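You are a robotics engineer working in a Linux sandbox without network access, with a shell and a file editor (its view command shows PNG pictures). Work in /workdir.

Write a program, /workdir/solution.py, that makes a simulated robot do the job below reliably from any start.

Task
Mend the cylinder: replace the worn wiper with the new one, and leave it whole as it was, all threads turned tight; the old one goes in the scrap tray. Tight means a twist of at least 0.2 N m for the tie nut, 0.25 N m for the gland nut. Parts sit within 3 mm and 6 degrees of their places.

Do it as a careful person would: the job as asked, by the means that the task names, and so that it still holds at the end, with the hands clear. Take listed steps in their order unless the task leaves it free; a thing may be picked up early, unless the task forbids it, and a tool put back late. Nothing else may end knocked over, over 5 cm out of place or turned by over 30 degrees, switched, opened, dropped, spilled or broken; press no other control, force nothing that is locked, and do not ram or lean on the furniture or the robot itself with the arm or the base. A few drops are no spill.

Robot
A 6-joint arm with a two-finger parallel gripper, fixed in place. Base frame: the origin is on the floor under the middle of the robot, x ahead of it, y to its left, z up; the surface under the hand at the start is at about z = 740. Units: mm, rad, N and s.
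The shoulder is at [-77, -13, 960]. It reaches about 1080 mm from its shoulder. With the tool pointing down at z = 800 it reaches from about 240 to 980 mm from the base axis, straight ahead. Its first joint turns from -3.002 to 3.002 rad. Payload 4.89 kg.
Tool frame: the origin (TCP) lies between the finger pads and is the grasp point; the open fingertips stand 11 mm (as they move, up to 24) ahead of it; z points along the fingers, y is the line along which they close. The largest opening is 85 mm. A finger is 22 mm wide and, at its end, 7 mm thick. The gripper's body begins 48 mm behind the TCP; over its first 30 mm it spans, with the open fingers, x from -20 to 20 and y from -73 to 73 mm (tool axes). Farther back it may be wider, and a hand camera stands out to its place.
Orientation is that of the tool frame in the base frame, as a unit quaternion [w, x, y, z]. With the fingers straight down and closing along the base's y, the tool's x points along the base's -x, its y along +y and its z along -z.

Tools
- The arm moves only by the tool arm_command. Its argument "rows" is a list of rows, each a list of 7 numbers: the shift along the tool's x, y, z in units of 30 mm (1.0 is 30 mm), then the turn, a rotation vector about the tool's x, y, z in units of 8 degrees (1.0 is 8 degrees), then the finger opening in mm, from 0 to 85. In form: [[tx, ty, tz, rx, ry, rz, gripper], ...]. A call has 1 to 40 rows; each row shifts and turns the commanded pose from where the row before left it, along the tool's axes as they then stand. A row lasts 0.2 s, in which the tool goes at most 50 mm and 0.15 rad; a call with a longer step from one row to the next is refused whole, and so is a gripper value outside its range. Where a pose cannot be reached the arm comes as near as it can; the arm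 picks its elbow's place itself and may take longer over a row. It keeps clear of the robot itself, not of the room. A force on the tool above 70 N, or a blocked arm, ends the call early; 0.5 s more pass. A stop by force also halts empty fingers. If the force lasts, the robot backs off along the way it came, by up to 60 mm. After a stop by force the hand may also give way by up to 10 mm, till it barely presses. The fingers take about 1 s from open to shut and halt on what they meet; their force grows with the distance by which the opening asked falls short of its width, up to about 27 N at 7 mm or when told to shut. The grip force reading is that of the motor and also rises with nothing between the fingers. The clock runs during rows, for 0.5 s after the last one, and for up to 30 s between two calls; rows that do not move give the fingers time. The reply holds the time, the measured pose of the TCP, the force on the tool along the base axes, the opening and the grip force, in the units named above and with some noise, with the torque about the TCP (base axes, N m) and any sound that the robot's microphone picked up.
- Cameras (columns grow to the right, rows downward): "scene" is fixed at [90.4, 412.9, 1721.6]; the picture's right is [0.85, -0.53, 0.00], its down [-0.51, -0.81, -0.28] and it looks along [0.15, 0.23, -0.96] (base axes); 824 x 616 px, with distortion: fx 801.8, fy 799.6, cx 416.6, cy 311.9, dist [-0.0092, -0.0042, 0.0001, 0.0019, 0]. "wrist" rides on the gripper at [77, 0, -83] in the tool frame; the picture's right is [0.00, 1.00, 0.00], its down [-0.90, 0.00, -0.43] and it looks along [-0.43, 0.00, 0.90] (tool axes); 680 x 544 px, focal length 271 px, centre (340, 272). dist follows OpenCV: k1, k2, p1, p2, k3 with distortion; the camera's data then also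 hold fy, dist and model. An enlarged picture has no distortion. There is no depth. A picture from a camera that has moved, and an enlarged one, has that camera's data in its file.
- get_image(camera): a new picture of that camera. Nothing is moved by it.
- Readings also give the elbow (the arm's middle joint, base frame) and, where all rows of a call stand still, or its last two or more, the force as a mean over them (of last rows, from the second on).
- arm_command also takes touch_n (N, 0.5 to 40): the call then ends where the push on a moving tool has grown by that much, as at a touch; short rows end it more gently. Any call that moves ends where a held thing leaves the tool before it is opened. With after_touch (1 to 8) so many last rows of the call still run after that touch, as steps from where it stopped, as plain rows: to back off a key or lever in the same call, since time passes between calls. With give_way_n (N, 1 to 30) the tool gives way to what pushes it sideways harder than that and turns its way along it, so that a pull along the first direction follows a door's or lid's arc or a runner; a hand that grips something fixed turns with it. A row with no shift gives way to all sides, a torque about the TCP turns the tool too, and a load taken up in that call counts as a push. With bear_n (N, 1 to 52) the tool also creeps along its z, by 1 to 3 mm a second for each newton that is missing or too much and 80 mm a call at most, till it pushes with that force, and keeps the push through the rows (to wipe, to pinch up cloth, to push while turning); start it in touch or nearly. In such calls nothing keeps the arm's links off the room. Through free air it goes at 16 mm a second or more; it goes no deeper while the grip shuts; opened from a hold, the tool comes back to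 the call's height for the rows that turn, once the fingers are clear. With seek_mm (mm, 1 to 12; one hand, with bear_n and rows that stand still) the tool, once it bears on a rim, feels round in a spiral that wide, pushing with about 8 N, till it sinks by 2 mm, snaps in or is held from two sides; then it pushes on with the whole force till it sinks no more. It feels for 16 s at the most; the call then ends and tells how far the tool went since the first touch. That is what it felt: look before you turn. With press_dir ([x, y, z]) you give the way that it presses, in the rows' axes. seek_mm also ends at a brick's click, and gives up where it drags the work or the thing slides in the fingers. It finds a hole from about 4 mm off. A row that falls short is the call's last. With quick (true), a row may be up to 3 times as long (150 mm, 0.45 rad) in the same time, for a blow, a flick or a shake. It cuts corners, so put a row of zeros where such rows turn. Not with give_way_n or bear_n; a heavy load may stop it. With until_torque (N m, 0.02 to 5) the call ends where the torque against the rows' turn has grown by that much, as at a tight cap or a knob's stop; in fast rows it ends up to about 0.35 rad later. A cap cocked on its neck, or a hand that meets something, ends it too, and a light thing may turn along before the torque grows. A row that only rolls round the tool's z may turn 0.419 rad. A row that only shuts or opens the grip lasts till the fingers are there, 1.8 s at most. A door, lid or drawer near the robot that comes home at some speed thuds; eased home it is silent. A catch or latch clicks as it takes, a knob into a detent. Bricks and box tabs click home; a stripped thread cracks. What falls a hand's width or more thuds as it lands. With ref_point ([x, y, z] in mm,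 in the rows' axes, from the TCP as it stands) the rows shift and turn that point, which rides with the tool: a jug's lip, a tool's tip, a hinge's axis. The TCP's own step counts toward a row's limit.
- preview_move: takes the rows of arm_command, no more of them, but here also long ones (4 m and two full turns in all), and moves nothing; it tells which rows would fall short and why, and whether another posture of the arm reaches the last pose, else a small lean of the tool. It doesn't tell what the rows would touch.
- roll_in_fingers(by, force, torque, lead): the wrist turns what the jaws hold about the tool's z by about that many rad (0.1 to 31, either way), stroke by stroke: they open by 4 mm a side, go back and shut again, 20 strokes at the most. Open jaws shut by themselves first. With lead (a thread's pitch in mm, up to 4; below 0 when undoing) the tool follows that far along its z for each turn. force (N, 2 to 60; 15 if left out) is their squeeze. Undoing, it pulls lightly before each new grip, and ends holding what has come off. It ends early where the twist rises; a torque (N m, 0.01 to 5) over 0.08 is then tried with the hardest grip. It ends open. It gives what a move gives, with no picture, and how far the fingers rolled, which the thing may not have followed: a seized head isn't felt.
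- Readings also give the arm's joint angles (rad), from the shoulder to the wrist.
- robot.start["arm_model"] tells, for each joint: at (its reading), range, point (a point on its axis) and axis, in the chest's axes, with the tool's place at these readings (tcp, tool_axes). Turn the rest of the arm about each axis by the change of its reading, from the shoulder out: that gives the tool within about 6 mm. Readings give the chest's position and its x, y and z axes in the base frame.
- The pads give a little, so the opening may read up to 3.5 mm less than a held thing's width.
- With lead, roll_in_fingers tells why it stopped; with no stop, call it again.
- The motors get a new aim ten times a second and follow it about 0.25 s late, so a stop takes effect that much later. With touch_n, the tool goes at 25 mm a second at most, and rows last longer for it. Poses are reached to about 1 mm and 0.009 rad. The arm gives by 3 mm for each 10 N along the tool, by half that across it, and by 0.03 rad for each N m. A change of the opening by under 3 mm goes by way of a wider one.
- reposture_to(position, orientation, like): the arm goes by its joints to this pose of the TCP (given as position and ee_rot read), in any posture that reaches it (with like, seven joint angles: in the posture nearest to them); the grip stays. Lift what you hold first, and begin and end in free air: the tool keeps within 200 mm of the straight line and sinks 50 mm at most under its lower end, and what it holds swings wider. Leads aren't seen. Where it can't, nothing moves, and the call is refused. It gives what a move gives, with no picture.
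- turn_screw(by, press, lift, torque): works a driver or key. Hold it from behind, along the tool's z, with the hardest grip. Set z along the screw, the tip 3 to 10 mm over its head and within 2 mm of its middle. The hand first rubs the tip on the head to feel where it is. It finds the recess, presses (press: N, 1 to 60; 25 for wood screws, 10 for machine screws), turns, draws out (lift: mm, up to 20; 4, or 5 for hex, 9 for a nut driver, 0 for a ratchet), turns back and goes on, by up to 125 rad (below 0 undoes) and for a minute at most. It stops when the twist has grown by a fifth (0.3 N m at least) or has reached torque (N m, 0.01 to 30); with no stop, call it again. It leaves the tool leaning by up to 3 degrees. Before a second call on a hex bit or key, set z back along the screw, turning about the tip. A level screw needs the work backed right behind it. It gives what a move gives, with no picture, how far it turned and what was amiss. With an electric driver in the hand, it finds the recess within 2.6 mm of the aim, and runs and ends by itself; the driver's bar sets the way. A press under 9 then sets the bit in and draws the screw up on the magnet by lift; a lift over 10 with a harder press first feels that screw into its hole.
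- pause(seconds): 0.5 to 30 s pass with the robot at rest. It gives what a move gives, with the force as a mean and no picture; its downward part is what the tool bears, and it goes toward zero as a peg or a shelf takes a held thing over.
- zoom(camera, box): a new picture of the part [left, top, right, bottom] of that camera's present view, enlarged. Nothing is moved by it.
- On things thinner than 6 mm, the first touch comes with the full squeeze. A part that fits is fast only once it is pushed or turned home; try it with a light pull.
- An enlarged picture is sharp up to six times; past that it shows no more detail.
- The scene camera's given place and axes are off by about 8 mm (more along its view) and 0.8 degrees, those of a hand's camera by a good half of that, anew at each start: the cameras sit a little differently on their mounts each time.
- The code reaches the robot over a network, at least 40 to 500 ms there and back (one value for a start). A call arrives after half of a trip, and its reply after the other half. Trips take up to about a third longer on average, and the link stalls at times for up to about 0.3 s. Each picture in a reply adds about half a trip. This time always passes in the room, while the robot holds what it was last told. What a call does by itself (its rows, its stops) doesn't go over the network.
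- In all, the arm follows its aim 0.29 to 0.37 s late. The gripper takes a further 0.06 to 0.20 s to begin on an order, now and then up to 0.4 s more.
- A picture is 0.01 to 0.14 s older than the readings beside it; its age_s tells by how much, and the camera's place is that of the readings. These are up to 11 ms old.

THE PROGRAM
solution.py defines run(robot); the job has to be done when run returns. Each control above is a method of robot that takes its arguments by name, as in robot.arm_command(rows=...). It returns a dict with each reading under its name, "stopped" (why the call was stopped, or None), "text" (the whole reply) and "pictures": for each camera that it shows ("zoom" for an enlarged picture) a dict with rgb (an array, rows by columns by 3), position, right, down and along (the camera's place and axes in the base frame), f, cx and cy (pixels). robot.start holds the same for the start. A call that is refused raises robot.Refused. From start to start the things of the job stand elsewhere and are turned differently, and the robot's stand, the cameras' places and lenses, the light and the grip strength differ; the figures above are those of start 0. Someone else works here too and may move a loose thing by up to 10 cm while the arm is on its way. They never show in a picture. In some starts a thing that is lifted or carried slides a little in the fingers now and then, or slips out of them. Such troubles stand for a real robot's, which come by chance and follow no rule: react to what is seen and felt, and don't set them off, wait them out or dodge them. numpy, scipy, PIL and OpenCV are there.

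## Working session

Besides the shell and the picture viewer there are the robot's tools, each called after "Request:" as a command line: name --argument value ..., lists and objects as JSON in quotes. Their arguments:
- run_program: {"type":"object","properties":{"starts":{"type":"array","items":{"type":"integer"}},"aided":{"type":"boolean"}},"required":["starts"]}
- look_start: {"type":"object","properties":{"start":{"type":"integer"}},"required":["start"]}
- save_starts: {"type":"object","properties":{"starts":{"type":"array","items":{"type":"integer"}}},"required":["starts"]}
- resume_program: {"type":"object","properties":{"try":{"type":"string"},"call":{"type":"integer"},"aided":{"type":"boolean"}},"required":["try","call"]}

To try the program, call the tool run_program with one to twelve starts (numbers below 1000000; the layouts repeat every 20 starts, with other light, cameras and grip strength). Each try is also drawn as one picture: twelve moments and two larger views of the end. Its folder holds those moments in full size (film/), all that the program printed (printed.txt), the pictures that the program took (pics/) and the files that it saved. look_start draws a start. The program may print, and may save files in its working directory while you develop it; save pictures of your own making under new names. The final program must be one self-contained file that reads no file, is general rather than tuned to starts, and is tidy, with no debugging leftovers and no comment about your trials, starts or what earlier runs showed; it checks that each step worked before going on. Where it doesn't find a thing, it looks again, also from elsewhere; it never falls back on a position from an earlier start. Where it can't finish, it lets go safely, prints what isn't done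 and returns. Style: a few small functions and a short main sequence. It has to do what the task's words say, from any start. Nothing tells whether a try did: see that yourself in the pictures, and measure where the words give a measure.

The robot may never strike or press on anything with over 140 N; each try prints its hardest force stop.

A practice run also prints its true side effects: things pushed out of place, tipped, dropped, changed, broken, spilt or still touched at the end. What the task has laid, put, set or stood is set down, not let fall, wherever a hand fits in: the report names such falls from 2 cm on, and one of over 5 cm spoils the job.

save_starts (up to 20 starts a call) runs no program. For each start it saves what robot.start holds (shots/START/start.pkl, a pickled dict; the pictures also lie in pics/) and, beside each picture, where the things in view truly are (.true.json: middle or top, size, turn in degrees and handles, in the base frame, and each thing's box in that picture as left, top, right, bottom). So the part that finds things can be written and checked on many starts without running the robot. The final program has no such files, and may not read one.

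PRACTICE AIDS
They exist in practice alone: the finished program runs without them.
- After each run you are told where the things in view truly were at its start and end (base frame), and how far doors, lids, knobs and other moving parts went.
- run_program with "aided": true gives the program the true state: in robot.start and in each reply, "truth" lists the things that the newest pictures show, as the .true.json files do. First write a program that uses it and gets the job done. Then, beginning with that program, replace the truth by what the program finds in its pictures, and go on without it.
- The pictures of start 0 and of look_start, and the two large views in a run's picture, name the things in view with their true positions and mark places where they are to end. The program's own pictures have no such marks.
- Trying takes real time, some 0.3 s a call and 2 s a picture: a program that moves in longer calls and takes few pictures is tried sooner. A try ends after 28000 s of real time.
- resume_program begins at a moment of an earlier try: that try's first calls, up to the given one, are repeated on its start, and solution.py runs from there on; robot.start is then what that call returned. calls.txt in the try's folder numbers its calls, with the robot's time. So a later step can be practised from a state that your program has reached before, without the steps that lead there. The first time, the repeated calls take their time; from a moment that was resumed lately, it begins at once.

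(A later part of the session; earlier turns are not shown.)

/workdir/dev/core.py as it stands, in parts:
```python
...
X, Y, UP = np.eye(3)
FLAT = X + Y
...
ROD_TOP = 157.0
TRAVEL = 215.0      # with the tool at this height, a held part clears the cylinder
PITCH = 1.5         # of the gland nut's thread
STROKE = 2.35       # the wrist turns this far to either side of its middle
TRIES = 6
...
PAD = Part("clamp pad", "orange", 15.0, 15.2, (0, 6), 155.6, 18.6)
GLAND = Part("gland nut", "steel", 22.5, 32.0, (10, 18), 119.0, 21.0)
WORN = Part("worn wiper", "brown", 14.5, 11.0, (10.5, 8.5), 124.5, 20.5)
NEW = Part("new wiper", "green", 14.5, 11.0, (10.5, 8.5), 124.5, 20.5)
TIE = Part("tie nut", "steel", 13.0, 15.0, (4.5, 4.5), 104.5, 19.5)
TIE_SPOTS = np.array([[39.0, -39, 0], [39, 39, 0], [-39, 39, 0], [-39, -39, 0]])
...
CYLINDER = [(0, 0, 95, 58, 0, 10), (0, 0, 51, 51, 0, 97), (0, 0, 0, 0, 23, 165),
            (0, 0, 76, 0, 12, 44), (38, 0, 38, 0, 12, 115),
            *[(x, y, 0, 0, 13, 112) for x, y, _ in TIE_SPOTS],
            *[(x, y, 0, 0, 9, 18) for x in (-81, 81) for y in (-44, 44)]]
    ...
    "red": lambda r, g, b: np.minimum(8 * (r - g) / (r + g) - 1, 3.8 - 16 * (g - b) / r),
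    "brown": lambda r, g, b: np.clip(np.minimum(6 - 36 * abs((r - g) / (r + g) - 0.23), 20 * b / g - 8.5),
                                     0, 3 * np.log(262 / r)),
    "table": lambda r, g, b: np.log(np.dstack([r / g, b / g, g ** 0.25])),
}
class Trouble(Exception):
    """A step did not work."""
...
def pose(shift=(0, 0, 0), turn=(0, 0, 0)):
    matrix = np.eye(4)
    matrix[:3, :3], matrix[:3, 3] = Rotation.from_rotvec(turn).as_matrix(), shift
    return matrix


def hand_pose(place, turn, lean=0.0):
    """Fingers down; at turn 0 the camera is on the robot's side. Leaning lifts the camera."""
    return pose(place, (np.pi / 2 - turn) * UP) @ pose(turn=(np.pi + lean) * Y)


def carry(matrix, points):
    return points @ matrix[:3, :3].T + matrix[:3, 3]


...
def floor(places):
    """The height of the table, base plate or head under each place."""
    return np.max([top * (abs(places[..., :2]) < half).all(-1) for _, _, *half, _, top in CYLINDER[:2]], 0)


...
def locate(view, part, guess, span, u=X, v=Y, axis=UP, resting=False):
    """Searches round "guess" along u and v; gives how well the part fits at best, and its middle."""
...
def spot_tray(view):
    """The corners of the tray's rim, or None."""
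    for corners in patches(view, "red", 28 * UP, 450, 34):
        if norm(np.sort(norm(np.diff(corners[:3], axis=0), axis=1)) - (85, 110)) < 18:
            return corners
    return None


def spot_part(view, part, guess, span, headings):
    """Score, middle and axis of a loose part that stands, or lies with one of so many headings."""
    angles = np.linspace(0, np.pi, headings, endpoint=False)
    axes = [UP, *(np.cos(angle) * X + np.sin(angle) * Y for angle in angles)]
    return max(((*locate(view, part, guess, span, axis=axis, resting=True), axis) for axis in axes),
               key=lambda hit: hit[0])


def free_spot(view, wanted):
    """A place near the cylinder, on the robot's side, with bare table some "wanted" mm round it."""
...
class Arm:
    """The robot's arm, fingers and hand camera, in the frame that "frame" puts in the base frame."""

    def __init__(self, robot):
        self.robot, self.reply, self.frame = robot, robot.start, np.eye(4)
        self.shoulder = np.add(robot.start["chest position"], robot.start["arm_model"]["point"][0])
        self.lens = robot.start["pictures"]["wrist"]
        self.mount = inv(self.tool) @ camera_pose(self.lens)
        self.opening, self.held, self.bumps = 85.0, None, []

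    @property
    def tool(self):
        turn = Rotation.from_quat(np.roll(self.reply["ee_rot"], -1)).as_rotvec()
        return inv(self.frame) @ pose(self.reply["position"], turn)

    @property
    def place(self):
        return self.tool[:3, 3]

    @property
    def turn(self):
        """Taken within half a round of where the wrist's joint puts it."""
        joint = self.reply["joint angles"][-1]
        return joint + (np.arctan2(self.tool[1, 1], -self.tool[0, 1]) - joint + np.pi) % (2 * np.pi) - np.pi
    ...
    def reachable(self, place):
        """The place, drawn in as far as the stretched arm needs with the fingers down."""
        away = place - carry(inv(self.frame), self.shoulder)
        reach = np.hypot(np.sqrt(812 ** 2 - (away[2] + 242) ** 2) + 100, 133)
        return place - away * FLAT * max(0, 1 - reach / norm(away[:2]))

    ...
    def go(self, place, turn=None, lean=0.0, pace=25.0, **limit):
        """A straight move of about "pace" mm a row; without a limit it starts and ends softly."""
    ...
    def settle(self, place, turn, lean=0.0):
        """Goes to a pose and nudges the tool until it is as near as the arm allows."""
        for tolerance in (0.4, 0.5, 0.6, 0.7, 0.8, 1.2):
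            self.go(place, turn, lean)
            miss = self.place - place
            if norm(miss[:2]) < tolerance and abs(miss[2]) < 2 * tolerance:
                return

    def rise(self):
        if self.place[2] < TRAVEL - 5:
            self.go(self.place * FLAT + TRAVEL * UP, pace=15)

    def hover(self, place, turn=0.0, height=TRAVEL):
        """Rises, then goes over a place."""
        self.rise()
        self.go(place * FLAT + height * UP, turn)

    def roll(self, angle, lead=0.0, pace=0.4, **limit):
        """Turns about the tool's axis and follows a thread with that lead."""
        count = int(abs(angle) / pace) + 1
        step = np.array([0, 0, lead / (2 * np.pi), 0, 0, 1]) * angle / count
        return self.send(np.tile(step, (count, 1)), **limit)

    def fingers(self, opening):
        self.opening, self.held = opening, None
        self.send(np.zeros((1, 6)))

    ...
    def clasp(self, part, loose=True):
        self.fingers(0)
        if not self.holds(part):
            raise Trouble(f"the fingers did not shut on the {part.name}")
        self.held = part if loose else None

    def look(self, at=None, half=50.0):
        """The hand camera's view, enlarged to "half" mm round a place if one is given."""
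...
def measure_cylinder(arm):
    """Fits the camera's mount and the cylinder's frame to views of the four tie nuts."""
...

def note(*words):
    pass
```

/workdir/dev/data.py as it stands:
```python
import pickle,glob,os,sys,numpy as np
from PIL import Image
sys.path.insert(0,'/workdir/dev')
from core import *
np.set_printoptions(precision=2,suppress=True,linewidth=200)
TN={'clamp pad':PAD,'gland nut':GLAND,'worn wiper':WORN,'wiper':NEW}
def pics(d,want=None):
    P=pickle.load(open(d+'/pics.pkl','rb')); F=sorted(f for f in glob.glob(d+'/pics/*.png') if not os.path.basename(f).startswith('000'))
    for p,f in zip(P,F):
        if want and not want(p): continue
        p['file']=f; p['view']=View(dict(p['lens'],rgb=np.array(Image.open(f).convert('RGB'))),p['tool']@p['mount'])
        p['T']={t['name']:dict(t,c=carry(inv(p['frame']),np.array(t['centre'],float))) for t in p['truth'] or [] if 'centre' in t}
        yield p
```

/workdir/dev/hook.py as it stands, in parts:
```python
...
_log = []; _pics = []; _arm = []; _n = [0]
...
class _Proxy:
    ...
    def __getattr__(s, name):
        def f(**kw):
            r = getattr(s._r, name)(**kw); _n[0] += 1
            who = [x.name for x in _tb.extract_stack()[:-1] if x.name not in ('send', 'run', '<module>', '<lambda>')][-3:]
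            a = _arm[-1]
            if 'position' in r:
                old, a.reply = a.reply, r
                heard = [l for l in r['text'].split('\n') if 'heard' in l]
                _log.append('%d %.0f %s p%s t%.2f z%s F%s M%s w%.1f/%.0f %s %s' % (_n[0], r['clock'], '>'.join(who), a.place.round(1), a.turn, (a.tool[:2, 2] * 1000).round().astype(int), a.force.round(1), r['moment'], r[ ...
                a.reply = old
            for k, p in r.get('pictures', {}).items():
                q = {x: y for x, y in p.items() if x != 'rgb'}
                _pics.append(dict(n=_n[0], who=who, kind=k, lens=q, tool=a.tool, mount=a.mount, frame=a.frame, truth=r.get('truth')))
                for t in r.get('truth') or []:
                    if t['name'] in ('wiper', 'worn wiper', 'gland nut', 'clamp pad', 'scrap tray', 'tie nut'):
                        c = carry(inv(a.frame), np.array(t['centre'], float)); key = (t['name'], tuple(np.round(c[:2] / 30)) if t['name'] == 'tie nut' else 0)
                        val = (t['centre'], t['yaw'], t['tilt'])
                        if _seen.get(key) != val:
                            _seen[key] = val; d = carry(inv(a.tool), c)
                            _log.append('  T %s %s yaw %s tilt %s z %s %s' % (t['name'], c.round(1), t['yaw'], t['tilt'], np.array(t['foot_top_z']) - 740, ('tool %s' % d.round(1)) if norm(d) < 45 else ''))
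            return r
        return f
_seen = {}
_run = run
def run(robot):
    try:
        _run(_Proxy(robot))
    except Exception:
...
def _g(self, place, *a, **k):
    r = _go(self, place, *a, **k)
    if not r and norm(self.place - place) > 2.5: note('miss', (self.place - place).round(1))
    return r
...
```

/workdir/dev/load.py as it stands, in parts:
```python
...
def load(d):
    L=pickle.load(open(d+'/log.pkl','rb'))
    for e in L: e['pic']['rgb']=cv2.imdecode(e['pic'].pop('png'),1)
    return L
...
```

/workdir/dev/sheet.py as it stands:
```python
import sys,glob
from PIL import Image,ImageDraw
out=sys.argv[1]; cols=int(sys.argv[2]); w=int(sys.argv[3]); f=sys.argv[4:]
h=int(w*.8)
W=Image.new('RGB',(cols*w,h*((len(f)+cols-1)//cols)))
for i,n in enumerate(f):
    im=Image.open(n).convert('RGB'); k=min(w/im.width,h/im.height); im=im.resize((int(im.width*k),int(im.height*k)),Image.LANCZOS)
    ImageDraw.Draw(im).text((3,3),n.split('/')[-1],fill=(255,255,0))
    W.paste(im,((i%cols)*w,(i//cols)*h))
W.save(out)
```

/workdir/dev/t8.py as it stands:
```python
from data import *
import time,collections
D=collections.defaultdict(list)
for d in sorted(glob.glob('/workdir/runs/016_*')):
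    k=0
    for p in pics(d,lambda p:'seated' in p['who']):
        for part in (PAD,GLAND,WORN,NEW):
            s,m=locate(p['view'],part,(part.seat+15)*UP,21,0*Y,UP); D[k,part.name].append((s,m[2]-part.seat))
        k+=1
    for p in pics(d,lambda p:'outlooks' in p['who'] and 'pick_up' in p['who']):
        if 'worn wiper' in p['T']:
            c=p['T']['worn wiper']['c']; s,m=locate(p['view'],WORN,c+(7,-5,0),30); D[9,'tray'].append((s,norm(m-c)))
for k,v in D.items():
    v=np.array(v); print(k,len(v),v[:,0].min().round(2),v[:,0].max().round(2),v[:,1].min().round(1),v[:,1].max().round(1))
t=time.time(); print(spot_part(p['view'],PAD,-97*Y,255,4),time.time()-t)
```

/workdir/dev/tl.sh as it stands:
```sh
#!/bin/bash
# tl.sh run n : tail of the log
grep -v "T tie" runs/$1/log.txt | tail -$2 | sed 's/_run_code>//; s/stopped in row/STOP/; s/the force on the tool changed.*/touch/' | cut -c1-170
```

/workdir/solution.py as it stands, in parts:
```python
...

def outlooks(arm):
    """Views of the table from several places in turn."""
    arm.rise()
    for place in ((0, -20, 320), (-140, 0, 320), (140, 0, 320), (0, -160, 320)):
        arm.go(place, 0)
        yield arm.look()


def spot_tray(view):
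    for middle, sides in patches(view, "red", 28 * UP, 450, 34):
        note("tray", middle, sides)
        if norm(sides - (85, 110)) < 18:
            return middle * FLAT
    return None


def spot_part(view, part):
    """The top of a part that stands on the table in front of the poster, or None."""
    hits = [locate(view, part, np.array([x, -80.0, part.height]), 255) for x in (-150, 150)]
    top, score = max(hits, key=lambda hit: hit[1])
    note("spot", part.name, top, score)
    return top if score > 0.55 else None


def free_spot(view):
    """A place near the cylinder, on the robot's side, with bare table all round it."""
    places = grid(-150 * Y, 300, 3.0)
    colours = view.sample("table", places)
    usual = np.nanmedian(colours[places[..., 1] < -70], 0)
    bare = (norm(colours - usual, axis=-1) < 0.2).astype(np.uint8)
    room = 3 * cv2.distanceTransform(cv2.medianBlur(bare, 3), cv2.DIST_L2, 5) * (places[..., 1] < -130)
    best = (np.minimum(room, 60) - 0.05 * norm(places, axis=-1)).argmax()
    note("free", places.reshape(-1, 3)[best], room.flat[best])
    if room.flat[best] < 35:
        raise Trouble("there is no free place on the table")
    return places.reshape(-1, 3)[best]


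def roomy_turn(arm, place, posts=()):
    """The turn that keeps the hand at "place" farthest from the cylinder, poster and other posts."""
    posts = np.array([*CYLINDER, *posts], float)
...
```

View /workdir/v/a.png

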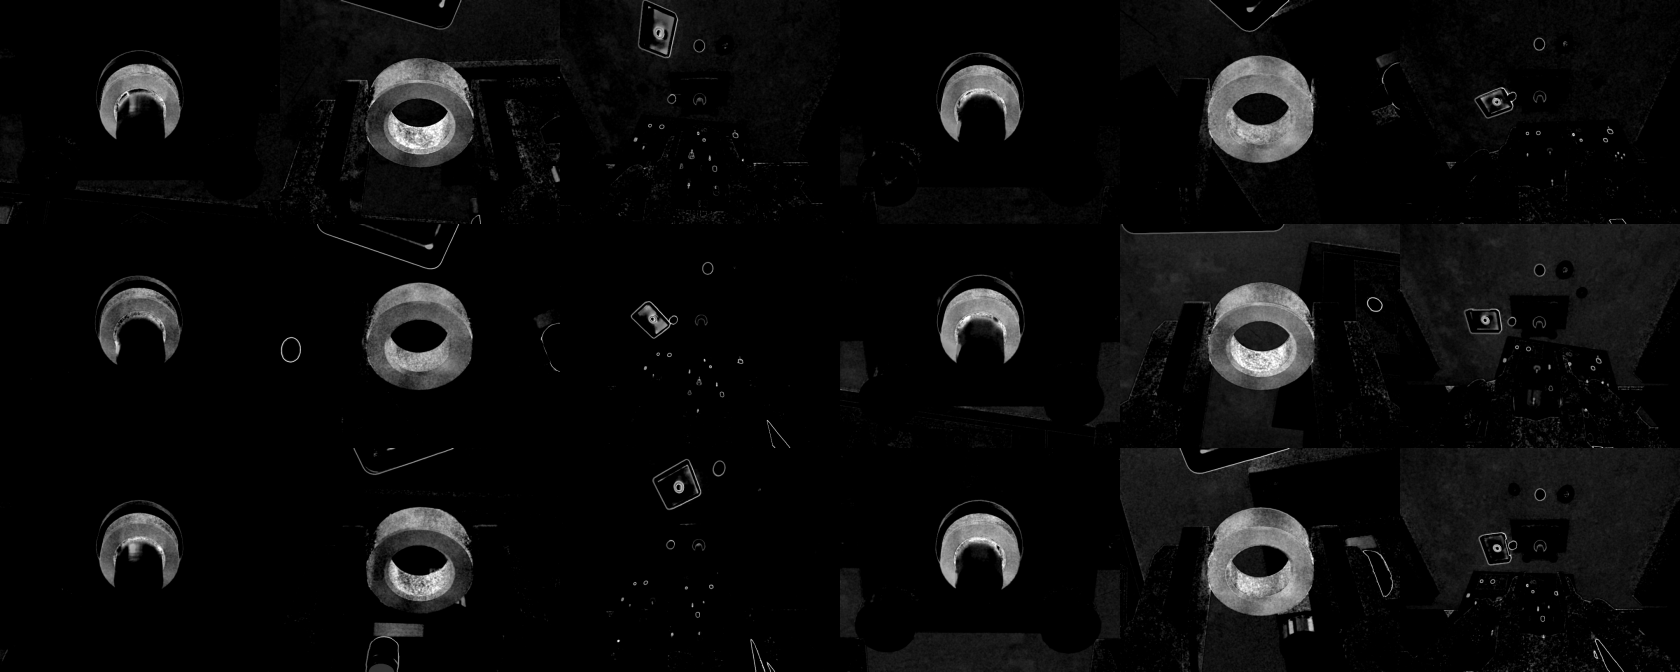

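```bash
cd /workdir/dev; python3 - <<'E'
s=open('core.py').read()
a=s.index('    "brown":'); b=s.index('    "table":')
s=s[:a]+'''    "brown": lambda r, g, b: np.clip(np.min([6 - 36 * abs((r - g) / (r + g) - 0.23), 20 * b / g - 8.5,
                                             6 * np.log(np.percentile(r, 90) / r) - 1], 0), 0, 3),
'''+s[b:]
a=s.index('def note(')
s=s[:a]+'''def outlooks(arm):
    """Views of the table from several places in turn."""
    for x, y in ((0, -20), (-190, -20), (190, -20), (0, -180), (0, 100)):
        arm.hover(x * X + y * Y, height=325)
        yield arm.look()


def find_tray(arm):
    """The corners of the tray's rim and the view from above that shows them."""
    for view in outlooks(arm):
        tray = spot_tray(view)
        if tray is not None:
            arm.hover(tray.mean(0))
            view = arm.look()
            tray = spot_tray(view)
            if tray is not None:
                return tray, view
    raise Trouble("the scrap tray is not to be seen")


def find_part(arm, part):
    """The middle and the axis of a loose part, and the tray's corners if it is in sight."""
    for wide in outlooks(arm):
        x, y, _ = wide.camera[:3, 3]
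        score, middle, axis = spot_part(wide, part, x * X + min(y, -97) * Y, 255, 4)
        note("spot", part.name, score, middle, axis)
        if score > 0.45:
            arm.hover(middle)
            score, middle, axis = spot_part(arm.look(middle, 60), part, middle, 30, 16)
            note("close", score, middle, axis)
            if score > 0.55:
                return middle, axis, spot_tray(wide)
    raise Trouble(f"the {part.name} is not to be seen")


def on_rod(arm, part):
    """How far over its seat the part is on the rod, or None."""
    arm.hover(0)
    score, middle = locate(arm.look(140 * UP, 45), part, (part.seat + 15) * UP, 21, 0 * Y, UP)
    note("on rod", part.name, score, middle[2] - part.seat)
    return middle[2] - part.seat if score > 0.5 else None


def in_hand(arm, part, standing=True):
    """The view of the held part, its middle and its axis."""
    x, _, z = arm.tool[:3, :3].T
    guess, axis = arm.place + part.grip * z, z if standing else x
    view = arm.look(guess, part.radius + 17)
    score, middle = locate(view, part, guess, 12, x, z, axis)
    note("in hand", part.name, carry(inv(arm.tool), middle), score)
    return view, middle, axis


def shows_top(view, part, middle, axis):
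    """Whether the face that the camera sees is the top one."""
    return True


def in_tray(arm):
    """Whether the worn wiper is seen inside the tray."""
    tray, view = find_tray(arm)
    score, middle, _ = spot_part(view, WORN, tray.mean(0), 60, 4)
    note("in tray", score, middle, tray.mean(0))
    return score > 0.5 and cv2.pointPolygonTest(np.float32(tray[:, :2]), tuple(middle[:2]), True) > 3


# Handling parts

def hand_balls(opening):
    """The hand as balls (x, y, z, radius) in tool axes."""
    y = opening / 2
    finger = [(-7, y + 3.5, 19, 4), (0, y + 3.5, 19, 4), (7, y + 3.5, 19, 4), (8, y + 6, -20, 11),
              (6, y + 25, -28, 8), (6, y / 2 + 43, -50, 9), (6, 61, -73, 9)]
    return np.array([(a * x, b * y, z, r) for x, y, z, r in finger for a in (-1, 1) for b in (-1, 1)]
                    + [(0, 0, -100, 40), (83, 0, -97, 25)])


def roomy_turn(arm, place, opening, tray=None, axis=UP):
    """The turn, across the axis of a lying part, that keeps the hand clearest of the things round it."""
    rim = [] if tray is None else np.linspace(tray, np.roll(tray, 1, 0), 20).reshape(-1, 3)
    blocks = np.array([*CYLINDER, *arm.bumps, *[(x, y, 0, 0, 2, top) for x, y, top in rim]], float)
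    hand, poster = hand_balls(opening), max(110, place[1] + 30)

    def room(turn):
        balls = carry(hand_pose(place, turn), hand[:, :3])
        aside = norm(np.maximum(abs(balls[:, None, :2] - blocks[:, :2]) - blocks[:, 2:4], 0), axis=-1)
        gaps = np.maximum(aside - blocks[:, 4], balls[:, 2:] - blocks[:, 5]).min(1)
        gaps = np.minimum(gaps, 0.9 * (poster + balls[:, 2] / 2 - balls[:, 1])) - hand[:, 3]
        return -np.exp(-gaps / 3).sum() - 0.01 * abs(turn)

    turns = np.arange(-80, 80) * 0.05 if axis[2] else np.arctan2(*axis[:2]) + np.pi * np.arange(-2, 3)
    return max(turns[abs(turns - arm.middle) < 2.9], key=room)


def reach_for(arm, place, turn, opening):
    """Lowers the open fingers to a place; remembers where they meet something on the way."""
    arm.fingers(opening)
    arm.settle(place + 40 * UP, turn)
    if arm.go(place, turn, pace=4, touch_n=5):
        if arm.place[2] > place[2] + 4.5:
            tips = carry(arm.tool, hand_balls(opening)[4:6, :3])
            arm.bumps += [(x, y, 0, 0, 5, z) for x, y, z in tips]
            raise Trouble("the fingers met something on their way down")
        place = place * FLAT + (arm.place[2] + 1) * UP
    arm.settle(place, turn)


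def lower(arm, place, turn, lean=0.0):
    """Lowers the held part to about "place", until it touches, and lets go."""
    arm.go(place + 25 * UP, turn, lean)
    if not arm.go(place - 14 * UP, turn, lean, pace=2, touch_n=3) or arm.place[2] > place[2] + 14:
        raise Trouble(f"the {arm.held.name} does not come to rest where it should")
    arm.fingers(2 * arm.held.radius + 10)


def park(arm, wanted=60, turn=0.0, depth=None):
    """Sets the held part down on free table; "depth" is how far it hangs below the tool."""
    arm.hover(-90 * Y, height=TRAVEL + 15)
    spot = free_spot(arm.look(), wanted)
    arm.hover(spot, turn)
    lower(arm, spot + (depth or arm.held.grip + arm.held.height / 2) * UP, turn)


def tip_over(arm, part, leans):
    """Grips the part under the hand at one lean and sets it down at the other."""
    foot, turn = arm.place * FLAT, arm.turn
    corner = hand_pose(0, turn, leans[0])[:3, :3] @ (-11 * np.sign(leans[0]), 0, 23)
    arm.go(foot + 60 * UP, turn)
    arm.settle(foot + 30 * UP - corner, turn, leans[0])
    arm.go(foot + 3 * UP - corner, turn, leans[0], pace=4, touch_n=4)
    arm.settle(foot + 1.5 * UP - corner, turn, leans[0])
    arm.clasp(part)
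    arm.go(arm.place * FLAT + 70 * UP, turn, leans[0])
    lower(arm, foot + 30 * UP, turn, leans[1])


def pick_up(arm, part):
    """Lifts a loose part, after setting it upright if it is not."""
    for _ in range(4):
        middle, axis, tray = find_part(arm, part)
        standing, opening = axis[2] > 0, 2 * part.radius + 11
        place = middle + (part.grip if standing else 16) * UP
        reach_for(arm, place, roomy_turn(arm, place, opening, tray, axis), opening)
        arm.clasp(part)
        arm.rise()
        top = shows_top(part=part, *in_hand(arm, part, standing))
        if standing and top:
            return
        park(arm, 130, np.pi / 2, place[2] - floor(place))
        tip_over(arm, part, (-0.61, 0.96) if top else (0.96, -0.61))
    raise Trouble(f"the {part.name} does not stand upright")


def take(arm, part):
    """Takes a part off the rod, or up from wherever it lies."""
    height = on_rod(arm, part)
    if height is None:
        return pick_up(arm, part)
    reach_for(arm, (part.seat + height + part.grip) * UP, 0, 2 * part.radius + 14)
    if part is GLAND:
        unscrew(arm)
    else:
        arm.clasp(part)
    arm.go((ROD_TOP + part.height / 2 + part.grip + 15) * UP, pace=4)


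def put_on(arm, part, slack):
    """Lowers the held part over the rod until it is within "slack" of its seat."""
    arm.hover(0)
    _, middle, _ = in_hand(arm, part)
    goal = part.seat * UP + arm.place - middle
    arm.settle(goal + (ROD_TOP + part.height / 2 + 4 - part.seat) * UP, 0)
    for _ in range(5):
        arm.go(goal - 5 * UP, 0, pace=1.5, touch_n=10)
        note("put on", arm.place - goal, arm.force)
        if arm.place[2] < goal[2] + slack:
            return arm.fingers(2 * part.radius + 12)
        goal += 0.2 * arm.force * FLAT
    raise Trouble(f"the {part.name} does not go onto the rod")


# Threads

def regrip(arm, part, spot, turn):
    arm.fingers(2 * part.radius + 9)
    arm.roll(turn - arm.turn)
    arm.settle(spot + (part.seat + part.grip) * UP, turn)
    arm.clasp(part, loose=False)


def unscrew(arm):
    """Turns the gland nut back, stroke by stroke, until it follows a light pull."""
    for _ in range(12):
        regrip(arm, GLAND, 0, arm.middle + STROKE)
        arm.roll(-2 * STROKE, PITCH)
        height = arm.place[2]
        arm.go(arm.place + 4 * UP)
        if arm.place[2] > height + 2.5:
            return arm.clasp(GLAND)
        arm.go(arm.place - 4 * UP)
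    raise Trouble("the gland nut does not come off")


def tighten(arm, part, spot, turn, twist):
    """Turns in small steps until the nut bears well over "twist" N m; grips anew if the fingers slide."""
    for margin in (1.75, 1.75, 1.5, 1.35):
        regrip(arm, part, spot, turn)
        for _ in range(13):
            arm.roll(0.06)
            if arm.reply["moment"][2] > margin * twist:
                arm.fingers(2 * part.radius + 10)
                return True
    return False


def screw_on(arm):
    """Runs the gland nut down its thread and tightens it."""
    for _ in range(14):
        regrip(arm, GLAND, 0, arm.middle - STROKE)
        arm.go(arm.place - UP)
        if arm.roll(2 * STROKE, PITCH, pace=0.2, until_torque=0.25) and tighten(arm, GLAND, 0, 0, 0.25):
            return
    raise Trouble("the gland nut does not get tight")


# The steps; each raises Trouble unless it has worked, and may then be begun again

def remove(arm, part):
    take(arm, part)
    park(arm)


def scrap(arm):
    if on_rod(arm, WORN) is None and in_tray(arm):
        return
    take(arm, WORN)
    tray, _ = find_tray(arm)
    place = tray.mean(0) * FLAT + (4 + WORN.height / 2 + WORN.grip) * UP
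    lower(arm, place, roomy_turn(arm, place, 2 * WORN.radius + 10, tray))
    if not in_tray(arm):
        raise Trouble("the worn wiper is not in the tray")


def tighten_tie_nut(arm, spot):
    turn = np.pi / 4 * np.sign(spot[0] * spot[1]) - 0.33
    arm.hover(spot, turn)
    reach_for(arm, spot + (TIE.seat + TIE.grip) * UP, turn, 2 * TIE.radius + 14)
    if not tighten(arm, TIE, spot, turn, 0.2):
        raise Trouble("the tie nut does not get tight")


def fit(arm, part):
    take(arm, part)
    put_on(arm, part, 8 if part is GLAND else 1.5)
    if part is GLAND:
        screw_on(arm)
    height = on_rod(arm, part)
    if height is None or abs(height) > 2.5:
        raise Trouble(f"the {part.name} is not seated")


def let_go(arm):
    """Sets down what the hand carries, lets go of what is fixed, and rises."""
    if arm.held:
        park(arm)
    elif arm.opening == 0:
        arm.fingers(min(arm.reply["grip_width"] + 10, 85))
    arm.rise()


def persist(arm, step, *what):
    """Does a step, beginning again after a mishap; tells whether it got done."""
    for _ in range(TRIES):
        try:
            let_go(arm)
            step(arm, *what)
            return True
        except (Trouble, arm.robot.Refused) as trouble:
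            print(f"Mishap: {trouble}.")
    return False


def run(robot):
    arm = Arm(robot)
    steps = [("find the cylinder", measure_cylinder),
             ("take off the clamp pad", remove, PAD),
             ("take off the gland nut", remove, GLAND),
             ("put the worn wiper in the scrap tray", scrap),
             *[(f"tighten tie nut {number}", tighten_tie_nut, spot) for number, spot in enumerate(TIE_SPOTS, 1)],
             ("fit the new wiper", fit, NEW),
             ("screw on the gland nut", fit, GLAND),
             ("fit the clamp pad", fit, PAD)]
    while steps and persist(arm, *steps[0][1:]):
        steps.pop(0)
    with suppress(Trouble, robot.Refused):
        let_go(arm)
        arm.hover(-60 * Y, height=300)
    print("Not done: " + ", ".join(step[0] for step in steps) + "." if steps else "The cylinder is mended.")


'''+s[a:]
s=s.replace("shows_top(part=part, *in_hand(arm, part, standing))","shows_top(part, *in_hand(arm, part, standing))").replace("def shows_top(view, part, middle, axis)","def shows_top(part, view, middle, axis)")
open('core.py','w').write(s)
E
python3 t8.py | grep -i "worn\|tray"
cat > x2.py <<'E'

def run(robot):
    arm = Arm(robot)
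    measure_cylinder(arm)
    for part, name in ((NEW, 'wiper'), (PAD, 'clamp pad'), (GLAND, 'gland nut')):
        def where():
            arm.hover(-120 * Y, height=300)
            t = [t for t in arm.robot.get_image(camera='wrist')['truth'] if t['name'] == name][0]
            c = carry(inv(arm.frame), np.array(t['centre'], float))
            print(name, c.round(), 'tilt', t['tilt'], 'yaw', t['yaw'])
            return c, t['tilt']
        take(arm, part)
        arm.rise(); in_hand(arm, part)
        depth, top = None, False
        for k in range(4):
            park(arm, 130, np.pi / 2, depth)
            tip_over(arm, part, (-0.61, 0.96) if part is not NEW and k % 2 == 1 or part is PAD else (0.96, -0.61))
            c, tilt = where()
            arm.hover(-20 * Y, height=325); arm.look()
            arm.hover(c); arm.look(c, 60)
            standing = abs(tilt - 90) > 45
            place = c * FLAT + (part.height / 2 + part.grip if standing else part.radius + 16) * UP
            depth = place[2]
            reach_for(arm, place, np.pi / 2 * (-1 if part is not NEW and k % 2 == 0 and part is not PAD else 1), 2 * part.radius + 14)
            arm.clasp(part); arm.rise(); in_hand(arm, part, standing)
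            arm.hover(-100 * Y); in_hand(arm, part, standing)
        arm.hover(-130 * Y + (-230 if part is NEW else -170) * X); 
        park(arm, 60, 0, depth)
E
python3 - <<'E'
s=open('/workdir/dev/hook.py').read()
s=s.replace("if not r and norm(self.place - place) > 2.5","if not r and norm(self.place - place) > 4")
s=s.replace("not in ('send', 'run', '<module>', '<lambda>')","not in ('send', 'run', '<module>', '<lambda>', '_g', 'go', 'persist', '_run_code', '_run_module_as_main')")
s=s.replace("_pics.append(dict(n=_n[0], who=who,","_pics.append(dict(n=_n[0], who=[x.name for x in _tb.extract_stack()],")
s=s.replace("_seen = {}\n","_seen = {}\n_print = print\ndef print(*w):\n    _print(*w); _log.append('  ! ' + ' '.join(map(str, w)))\n")
open('/workdir/dev/hook.py','w').write(s)
E
cd ..; cat dev/core.py dev/x2.py dev/hook.py > solution.py; python3 -c "import solution"
```

```text
(0, 'worn wiper') 12 0.14 0.38 -8.2 27.8
(1, 'worn wiper') 11 0.09 0.2 -10.1 32.4
(2, 'worn wiper') 11 0.67 0.78 -0.5 1.1
(3, 'worn wiper') 10 0.0 0.07 -5.7 38.1
(4, 'worn wiper') 10 0.07 0.15 -10.6 32.6
(5, 'worn wiper') 7 0.21 0.33 -5.2 28.1
(9, 'tray') 34 0.4 0.79 0.3 6.4
```

Request:
run_program --starts '[1,6]' --aided true

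```text
start 1: the program crashed; ended at 6 s after 2 calls; force stops 0; side effects: none; picture: runs/017_start1/film.png
truly, at the start (base frame, mm): cylinder head middle [684.0, 405.0, 834.0], turned -45.0 degrees; wiper middle [810.0, 272.0, 745.0], turned 29.0 degrees; tie nut middle [617.0, 417.0, 844.0], turned -45.0 degrees; tie nut middle [672.0, 472.0, 844.0], turned -45.0 degrees; tie nut middle [672.0, 362.0, 844.0], turned -45.0 degrees; tie nut middle [727.0, 417.0, 844.0], turned -45.0 degrees; port cap middle [618.0, 471.0, 776.0], turned -45.0 degrees; port cap middle [725.0, 364.0, 847.0], turned -45.0 degrees; gland nut middle [672.0, 417.0, 859.0], turned -45.0 degrees; clamp pad middle [672.0, 417.0, 896.0], turned -45.0 degrees; scrap top [636.0, 217.0, 744.0], turned 25.0 degrees; scrap tray middle [636.0, 217.0, 754.0], turned 25.0 degrees
truly, at the end (base frame, mm): cylinder barrel middle [672.0, 417.0, 793.0], turned -45.0 degrees; cylinder head middle [684.0, 405.0, 834.0], turned -45.0 degrees; wiper middle [810.0, 272.0, 745.0], turned 29.0 degrees; tie nut middle [617.0, 417.0, 844.0], turned -45.0 degrees; tie nut middle [672.0, 472.0, 844.0], turned -45.0 degrees; tie nut middle [672.0, 362.0, 844.0], turned -45.0 degrees; tie nut middle [727.0, 417.0, 844.0], turned -45.0 degrees; port cap middle [618.0, 471.0, 776.0], turned -45.0 degrees; port cap middle [725.0, 364.0, 847.0], turned -45.0 degrees; gland nut middle [672.0, 417.0, 859.0], turned -45.0 degrees; clamp pad middle [672.0, 417.0, 896.0], turned -45.0 degrees; scrap top [636.0, 217.0, 744.0], turned 25.0 degrees
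lution.py", line 344, in measure_cylinder
    find_cylinder(arm)
    ~~~~~~~~~~~~~^^^^^
  File "solution.py", line 333, in find_cylinder
    arm.go(arm.place * FLAT + max(arm.place[2], 330) * UP)
    ~~~~~~^^^^^^^^^^^^^^^^^^^^^^^^^^^^^^^^^^^^^^^^^^^^^^^^
  File "solution.py", line 752, in _g
    r = _go(self, place, *a, **k)
  File "solution.py", line 271, in go
    return self.send(np.array([[*s[:3, 3], *Rotation.from_matrix(s[:3, :3]).as_rotvec()]
           ~~~~~~~~~^^^^^^^^^^^^^^^^^^^^^^^^^^^^^^^^^^^^^^^^^^^^^^^^^^^^^^^^^^^^^^^^^^^^
                               for s in steps]), **limit)
                               ^^^^^^^^^^^^^^^^^^^^^^^^^^
  File "solution.py", line 252, in send
    self.reply = self.robot.arm_command(rows=rows[first:first + 40].tolist(), **limit)
                 ~~~~~~~~~~~~~~~~~~~~~~^^^^^^^^^^^^^^^^^^^^^^^^^^^^^^^^^^^^^^^^^^^^^^^
  File "solution.py", line 722, in f
    _log.append('%d %.0f %s p%s t%.2f z%s F%s M%s w%.1f/%.0f %s %s' % (_n[0], r['clock'], '>'.join(who), a.place.round(1), a.turn, (a.tool[:2, 2] * 1000).round().astype(int), a.force.round(1), r['moment'], r['grip_width'], r['grip_force'], (r['stopped'] or '')[:90], heard or ''))
                                                                                                                                                                               ^^^^^^^
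AttributeError: 'Arm' object has no attribute 'force'

During handling of the above exception, another exception occurred:

Traceback (most recent call last):
  File "solution.py", line 746, in run
    _arm[-1].robot.pause(seconds=3); _arm[-1].robot.get_image(camera='wrist'); _arm[-1].robot.get_image(camera='scene')
    ~~~~~~~~~~~~~~~~~~~~^^^^^^^^^^^
  File "solution.py", line 722, in f
    _log.append('%d %.0f %s p%s t%.2f z%s F%s M%s w%.1f/%.0f %s %s' % (_n[0], r['clock'], '>'.join(who), a.place.round(1), a.turn, (a.tool[:2, 2] * 1000).round().astype(int), a.force.round(1), r['moment'], r['grip_width'], r['grip_force'], (r['stopped'] or '')[:90], heard or ''))
                                                                                                                                                                               ^^^^^^^
AttributeError: 'Arm' object has no attribute 'force'

start 6: the program crashed; ended at 6 s after 2 calls; force stops 0; side effects: none; picture: runs/017_start6/film.png
truly, at the start (base frame, mm): cylinder barrel middle [820.0, -130.0, 793.0], turned -90.0 degrees; piston rod middle [820.0, -130.0, 835.0], turned -90.0 degrees; cylinder head middle [820.0, -147.0, 834.0], turned -90.0 degrees; wiper middle [657.0, -179.0, 745.0], turned -134.0 degrees; tie nut middle [781.0, -91.0, 844.0], turned -90.0 degrees; tie nut middle [859.0, -91.0, 844.0], turned -90.0 degrees; tie nut middle [781.0, -169.0, 844.0], turned -90.0 degrees; tie nut middle [859.0, -169.0, 844.0], turned -90.0 degrees; port cap middle [820.0, -54.0, 776.0], turned -90.0 degrees; port cap middle [820.0, -206.0, 847.0], turned -90.0 degrees; gland nut middle [820.0, -130.0, 859.0], turned -90.0 degrees; clamp pad middle [820.0, -130.0, 896.0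], turned -90.0 degrees; scrap top [851.0, -310.0, 744.0], turned 37.0 degrees
truly, at the end (base frame, mm): cylinder barrel middle [820.0, -130.0, 793.0], turned -90.0 degrees; piston rod middle [820.0, -130.0, 835.0], turned -90.0 degrees; cylinder head middle [820.0, -147.0, 834.0], turned -90.0 degrees; wiper middle [657.0, -179.0, 745.0], turned -134.0 degrees; tie nut middle [781.0, -91.0, 844.0], turned -90.0 degrees; tie nut middle [859.0, -91.0, 844.0], turned -90.0 degrees; tie nut middle [781.0, -169.0, 844.0], turned -90.0 degrees; tie nut middle [859.0, -169.0, 844.0], turned -90.0 degrees; port cap middle [820.0, -54.0, 776.0], turned -90.0 degrees; port cap middle [820.0, -206.0, 847.0], turned -90.0 degrees; gland nut middle [820.0, -130.0, 859.0], turned -90.0 degrees; clamp pad middle [820.0, -130.0, 896.0], turned -90.0 degrees; scrap top [851.0, -310.0, 744.0], turned 37.0 degrees
lution.py", line 344, in measure_cylinder
    find_cylinder(arm)
    ~~~~~~~~~~~~~^^^^^
  File "solution.py", line 333, in find_cylinder
    arm.go(arm.place * FLAT + max(arm.place[2], 330) * UP)
    ~~~~~~^^^^^^^^^^^^^^^^^^^^^^^^^^^^^^^^^^^^^^^^^^^^^^^^
  File "solution.py", line 752, in _g
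    r = _go(self, place, *a, **k)
  File "solution.py", line 271, in go
    return self.send(np.array([[*s[:3, 3], *Rotation.from_matrix(s[:3, :3]).as_rotvec()]
           ~~~~~~~~~^^^^^^^^^^^^^^^^^^^^^^^^^^^^^^^^^^^^^^^^^^^^^^^^^^^^^^^^^^^^^^^^^^^^
                               for s in steps]), **limit)
                               ^^^^^^^^^^^^^^^^^^^^^^^^^^
  File "solution.py", line 252, in send
    self.reply = self.robot.arm_command(rows=rows[first:first + 40].tolist(), **limit)
                 ~~~~~~~~~~~~~~~~~~~~~~^^^^^^^^^^^^^^^^^^^^^^^^^^^^^^^^^^^^^^^^^^^^^^^
  File "solution.py", line 722, in f
    _log.append('%d %.0f %s p%s t%.2f z%s F%s M%s w%.1f/%.0f %s %s' % (_n[0], r['clock'], '>'.join(who), a.place.round(1), a.turn, (a.tool[:2, 2] * 1000).round().astype(int), a.force.round(1), r['moment'], r['grip_width'], r['grip_force'], (r['stopped'] or '')[:90], heard or ''))
                                                                                                                                                                               ^^^^^^^
AttributeError: 'Arm' object has no attribute 'force'

During handling of the above exception, another exception occurred:

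Traceback (most recent call last):
  File "solution.py", line 746, in run
    _arm[-1].robot.pause(seconds=3); _arm[-1].robot.get_image(camera='wrist'); _arm[-1].robot.get_image(camera='scene')
    ~~~~~~~~~~~~~~~~~~~~^^^^^^^^^^^
  File "solution.py", line 722, in f
    _log.append('%d %.0f %s p%s t%.2f z%s F%s M%s w%.1f/%.0f %s %s' % (_n[0], r['clock'], '>'.join(who), a.place.round(1), a.turn, (a.tool[:2, 2] * 1000).round().astype(int), a.force.round(1), r['moment'], r['grip_width'], r['grip_force'], (r['stopped'] or '')[:90], heard or ''))
                                                                                                                                                                               ^^^^^^^
AttributeError: 'Arm' object has no attribute 'force'
```

```bash
cd /workdir/dev; python3 - <<'E'
s=open('core.py').read()
s=s.replace('''    @property
    def turn(self):''','''    @property
    def force(self):
        return self.frame[:3, :3].T @ self.reply["force"]

    @property
    def turn(self):''')
s=s.replace('''    arm.fingers(opening)
    arm.settle(place + 40 * UP, turn)
''','''    arm.hover(place, turn)
    arm.fingers(opening)
    arm.settle(place + 40 * UP, turn)
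''')
s=s.replace('''    arm.hover(spot, turn)
    reach_for(arm, spot +''','''    reach_for(arm, spot +''')
s=s.replace('''    lower(arm, place, roomy_turn(arm, place, 2 * WORN.radius + 10, tray))
''','''    turn = roomy_turn(arm, place, 2 * WORN.radius + 10, tray)
    arm.hover(place, turn)
    lower(arm, place, turn)
''')
s=s.replace("np.linspace(tray, np.roll(tray, 1, 0), 20)","np.linspace(tray, np.roll(tray, 1, 0), 20)")
open('core.py','w').write(s)
E
cd ..; cat dev/core.py dev/x2.py dev/hook.py > solution.py; python3 -m pyflakes solution.py 2>&1 | head -5
python3 - <<'E'
import pickle,numpy as np,solution as S
class R: pass
r=R(); r.start=pickle.load(open('shots/1/start.pkl','rb')); a=S.Arm(r); a.frame=S.pose((672,417,740),-np.pi/4*S.UP)
print(a.turn,a.middle,a.reachable(np.array([200,100,215.])))
tray=np.array([[100,-100,28],[200,-100,28],[200,-180,28],[100,-180,28.]])
for p in ([102,78,26],[-33,127,26],[0,-132,26],[0,-38,123],[165,79,26],[150,-140,30]): print(p,S.roomy_turn(a,np.array(p,float),40,tray))
print(S.roomy_turn(a,np.array([0,-132,26.]),40,None,S.X), S.hand_pose(0,np.pi/2)[:3,0], S.hand_balls(40)[4:6])
E
```

```text
python3.13: No module named pyflakes
0.7853981633974483 1.2003981633974483 [197.24  93.24 215.  ]
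[102, 78, 26] 3.95
[-33, 127, 26] 0.65
[0, -132, 26] 0.0
[0, -38, 123] 0.0
[165, 79, 26] 0.0
[150, -140, 30] -0.2
-1.5707963267948966 [-1.  0. -0.] [[  0.  -23.5  19.    4. ]
 [  0.   23.5  19.    4. ]]
```

Request:
run_program --starts '[1,6]' --aided true

```text
start 1: the program ran to its end; ended at 1129 s after 567 calls; force stops 0; side effects: none; picture: runs/018_start1/film.png
truly, at the start (base frame, mm): cylinder head middle [684.0, 405.0, 834.0], turned -45.0 degrees; wiper middle [810.0, 272.0, 745.0], turned 29.0 degrees; tie nut middle [617.0, 417.0, 844.0], turned -45.0 degrees; tie nut middle [672.0, 472.0, 844.0], turned -45.0 degrees; tie nut middle [672.0, 362.0, 844.0], turned -45.0 degrees; tie nut middle [727.0, 417.0, 844.0], turned -45.0 degrees; port cap middle [618.0, 471.0, 776.0], turned -45.0 degrees; port cap middle [725.0, 364.0, 847.0], turned -45.0 degrees; gland nut middle [672.0, 417.0, 859.0], turned -45.0 degrees; clamp pad middle [672.0, 417.0, 896.0], turned -45.0 degrees; scrap top [636.0, 217.0, 744.0], turned 25.0 degrees; scrap tray middle [636.0, 217.0, 754.0], turned 25.0 degrees
truly, at the end (base frame, mm): 
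wiper [-159. -149.   14.] tilt 90 yaw -134.0
wiper [-168. -147.    5.] tilt 180 yaw 150.0
wiper [-159. -147.   14.] tilt 90 yaw -135.0
wiper [-166. -147.    5.] tilt 0 yaw -60.0
clamp pad [-191. -145.   14.] tilt 86 yaw -137.0
clamp pad [-191. -146.    8.] tilt 180 yaw -112.0
clamp pad [-197. -147.   14.] tilt 86 yaw -143.0
clamp pad [-192. -149.    8.] tilt 0 yaw -157.0
gland nut [-216. -105.   23.] tilt 90 yaw 46.0
IndexError: list index out of range ['where']
clock 1124.0 calls 567

start 6: the program ran to its end; ended at 109 s after 54 calls; force stops 0; side effects: none; picture: runs/018_start6/film.png
truly, at the start (base frame, mm): cylinder barrel middle [820.0, -130.0, 793.0], turned -90.0 degrees; piston rod middle [820.0, -130.0, 835.0], turned -90.0 degrees; cylinder head middle [820.0, -147.0, 834.0], turned -90.0 degrees; wiper middle [657.0, -179.0, 745.0], turned -134.0 degrees; tie nut middle [781.0, -91.0, 844.0], turned -90.0 degrees; tie nut middle [859.0, -91.0, 844.0], turned -90.0 degrees; tie nut middle [781.0, -169.0, 844.0], turned -90.0 degrees; tie nut middle [859.0, -169.0, 844.0], turned -90.0 degrees; port cap middle [820.0, -54.0, 776.0], turned -90.0 degrees; port cap middle [820.0, -206.0, 847.0], turned -90.0 degrees; gland nut middle [820.0, -130.0, 859.0], turned -90.0 degrees; clamp pad middle [820.0, -130.0, 896.0], turned -90.0 degrees; scrap top [851.0, -310.0, 744.0], turned 37.0 degrees
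truly, at the end (base frame, mm): cylinder barrel middle [820.0, -130.0, 793.0], turned -90.0 degrees; cylinder head middle [820.0, -147.0, 834.0], turned -90.0 degrees; wiper middle [697.0, -40.0, 745.0], turned 178.0 degrees; tie nut middle [781.0, -91.0, 844.0], turned -90.0 degrees; tie nut middle [859.0, -91.0, 844.0], turned -90.0 degrees; tie nut middle [781.0, -169.0, 844.0], turned -90.0 degrees; tie nut middle [859.0, -169.0, 844.0], turned -90.0 degrees; port cap middle [820.0, -54.0, 776.0], turned -90.0 degrees; port cap middle [820.0, -206.0, 847.0], turned -90.0 degrees; gland nut middle [820.0, -130.0, 859.0], turned -90.0 degrees; clamp pad middle [820.0, -130.0, 896.0], turned -90.0 degrees; scrap top [851.0, -310.0, 744.0], turned 37.0 degrees; scrap tray middle [851.0, -310.0, 754.0], turned 37.0 degrees; leaflet middle [1065.0, -140.0, 873.0], turned -95.0 degrees
<run_path>.Trouble: the new wiper left the fingers ['park', 'hover', '_g', 'go', 'send']
clock 103.1 calls 54
```

```bash
cd /workdir; bash dev/tl.sh 018_start6 14 | cut -c1-150; echo; bash dev/tl.sh 018_start1 34 | cut -c1-150; grep "# free" runs/018_start1/log.txt | tr '\n' ' '; python3 dev/sheet.py v/a.png 2 700 $(ls runs/018_start1/pics/*.png | tail -2)
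```

```text
  T wiper [  48.3 -162.9  192.5] yaw -135.0 tilt 1 z [187. 198.] tool [-0.2  0.6 21.2]
  # in hand new wiper [-1.2   0.   23.25] 0.86372805
46 94 in_hand>look p[  49.  -163.2  213.7] t0.01 z[-4  2] F[ 0.4  0.3 -0.5] M[-0.01, 0.0, -0.01] w28.0/32  
  T wiper [  49.3 -162.9  192.5] yaw -135.0 tilt 1 z [187. 198.] tool [-0.3 -0.4 21.2]
  # in hand new wiper [-1.    0.   23.05] 0.86309004
48 97 park>hover p[ -0.1 -91.1 231. ] t-0.00 z[0 8] F[ 0.5  0.5 -0.9] M[0.0, 0.0, -0.02] w28.0/32  
49 98 park>look p[  0.  -91.2 231. ] t-0.00 z[0 6] F[-0.4  0.7 -0.2] M[-0.03, 0.0, 0.0] w28.0/32  
  T wiper [  0.1 -91.  210.5] yaw -134.0 tilt 1 z [204. 215.] tool [-0.1 -0.1 20.5]
  # free [-180. -147.    0.] 131.36278
51 103 park>hover p[-149.9 -137.2  217.7] t1.29 z[ 6 -2] F[-0.8  0.3 -0.2] M[-0.03, -0.01, 0.01] w0.1/25 STOP 15: the held thing left the tool; the co
  ! <run_path>.Trouble: the new wiper left the fingers ['park', 'hover', '_g', 'go', 'send']
52 107  p[-148.2 -136.6  217.6] t1.29 z[ 6 -2] F[0.1 0.2 1.2] M[0.02, 0.0, 0.0] w0.1/25  
  T wiper [ -89.8 -123.1    5.5] yaw 178.0 tilt 0 z [ 0. 11.] 
  ! clock 103.1 calls 54

536 1065 rise p[-216.8 -104.   216.1] t-1.56 z[1 3] F[ 0.2 -0.2 -1.3] M[0.01, 0.02, -0.02] w45.3/30  
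537 1066 in_hand>look p[-216.9 -104.   216.1] t-1.56 z[1 3] F[ 0.1 -0.8 -0.3] M[0.01, 0.0, 0.0] w45.3/30  
  T gland nut [-217.  -104.7  200. ] yaw 46.0 tilt 90 z [168. 232.] tool [-0.   0.7 16.1]
  # in hand gland nut [-16.51  -0.    17.4 ] 0.26390985
539 1072 hover p[ -0.3 -99.7 214.6] t-0.01 z[-2  1] F[ 0.3 -0.1 -0.6] M[0.02, -0.01, -0.03] w45.3/30  
540 1073 in_hand>look p[ -0.3 -99.6 214.7] t-0.01 z[-2  1] F[-0.4  0.1 -0.6] M[0.0, -0.02, -0.03] w45.3/30  
  T gland nut [ -0.6 -99.7 199. ] yaw -44.0 tilt 90 z [166. 231.] tool [ 0.1  0.2 15.7]
  # in hand gland nut [-15.53  -0.07  17.5 ] 0.43047395
542 1074 park>hover p[  0.2 -90.2 229.1] t0.00 z[-2  1] F[-0.1 -0.1 -0.6] M[0.0, 0.01, -0.01] w45.3/30  
543 1076 park>look p[  0.2 -90.2 229. ] t0.00 z[-2  1] F[ 1.1 -0.5 -1.5] M[0.0, 0.01, -0.05] w45.3/31  
  T gland nut [  0.2 -90.5 213. ] yaw -44.0 tilt 90 z [181. 245.] tool [ 0.3 -0.  16. ]
  # free [-228. -132.    0.] 132.0
545 1081 park>hover p[-227.7 -131.9  215.7] t1.57 z[ 3 -1] F[-0.4  0.4 -0.9] M[0.01, -0.01, 0.05] w45.3/30  
546 1083 park>lower p[-226.5 -134.2   61.9] t1.57 z[ 3 -1] F[ 0.9 -0.1 -0.4] M[-0.03, 0.02, -0.03] w45.3/30  
547 1087 park>lower p[-227.9 -131.1   38.9] t1.57 z[-2  4] F[-0.1  0.4  0.4] M[-0.01, 0.04, -0.01] w45.3/30 STOP 15: touch
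548 1088 park>lower>fingers p[-227.9 -131.1   38.9] t1.57 z[-2  4] F[-0.6  0.1  0.4] M[-0.02, 0.02, 0.0] w55.0/0  
549 1089 tip_over p[-228.5 -130.9   60.1] t1.57 z[ 3 -3] F[ 1.3  0.3 -0.9] M[0.01, 0.02, 0.02] w55.0/0  
550 1092 tip_over>settle p[-231.7 -131.6   54.3] t1.57 z[573   1] F[-0.1  0.6 -0.7] M[-0.03, -0.01, 0.03] w55.0/0  
551 1093 tip_over>settle p[-232.2 -131.    55.4] t1.57 z[572   0] F[ 0.   0.6 -0.5] M[0.0, 0.01, 0.0] w55.0/0  
552 1096 tip_over p[-232.1 -130.6   28.3] t1.58 z[571  -5] F[ 0.2  0.4 -0.5] M[0.01, 0.03, 0.01] w55.0/0  
553 1097 tip_over>settle p[-231.6 -131.4   26.4] t1.58 z[574  -6] F[-0.6  0.8  0.6] M[0.03, 0.01, 0.02] w55.0/0  
554 1098 tip_over>settle p[-232.2 -130.4   26.6] t1.58 z[574  -6] F[-0.9  0.4  0. ] M[0.03, 0.04, 0.04] w55.0/0  
555 1099 tip_over>settle p[-233.2 -131.2   26.4] t1.58 z[570   0] F[-0.5 -0.2  0.6] M[0.01, 0.01, -0.01] w55.0/0  
556 1101 tip_over>settle p[-231.7 -131.4   26.4] t1.58 z[570   0] F[0.4 0.6 0.2] M[-0.02, -0.02, -0.01] w55.0/0  
557 1103 tip_over>clasp>fingers p[-231.6 -131.5   27.5] t1.57 z[572  -2] F[-0.4  0.5  0.3] M[0.02, 0.01, 0.0] w44.9/30  
558 1105 tip_over p[-230.8 -132.3   70.1] t1.57 z[572  -2] F[ 0.4 -0.4  0.3] M[-0.04, -0.01, -0.01] w44.9/30  
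559 1109 tip_over>lower p[-228.  -130.2   54.6] t1.57 z[-815   -1] F[-0.4 -0.6 -0.3] M[0.02, 0.03, -0.02] w44.9/30  
560 1114 tip_over>lower p[-228.1 -129.6   21.7] t1.58 z[-821    6] F[-0.2 -0.6  1. ] M[-0.01, -0.01, -0.03] w44.9/30 STOP 20: touch
561 1116 tip_over>lower>fingers p[-228.1 -129.6   21.7] t1.58 z[-821    6] F[-0.6 -0.8 -0.3] M[-0.03, 0.02, -0.01] w55.3/0  
562 1119 where>hover>rise p[-227.6 -130.8  214.6] t1.58 z[-3  3] F[0.2 0.8 0.2] M[0.03, 0.0, -0.02] w55.3/0  
563 1124 where>hover p[  -1.2 -118.9  301. ] t0.00 z[ 4 -2] F[-0.5  0.4  0.7] M[-0.03, 0.01, -0.03] w55.3/0  
  ! IndexError: list index out of range ['where']
565 1128  p[  -1.3 -119.   301. ] t0.00 z[ 4 -2] F[-0.2  0.4  0.5] M[0.0, -0.01, 0.01] w55.3/0  
  ! clock 1124.0 calls 567
  # free [-177. -147.    0.] 130.7721   # free [-177. -147.    0.] 131.36278   # free [-177. -147.    0.] 131.36278   # free [-177. -147.    0.] 131.36278   # free [   0. -132.    0.] 73.772095   # free [-171. -150.    0.] 130.13487   # free [-174. -147.    0.] 130.13487   # free [-177. -147.    0.] 131.36278   # free [-177. -147.    0.] 131.36278   # free [ -75. -132.    0.] 60.0   # free [-225. -132.    0.] 132.0   # free [-228. -132.    0.] 132.0 
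```

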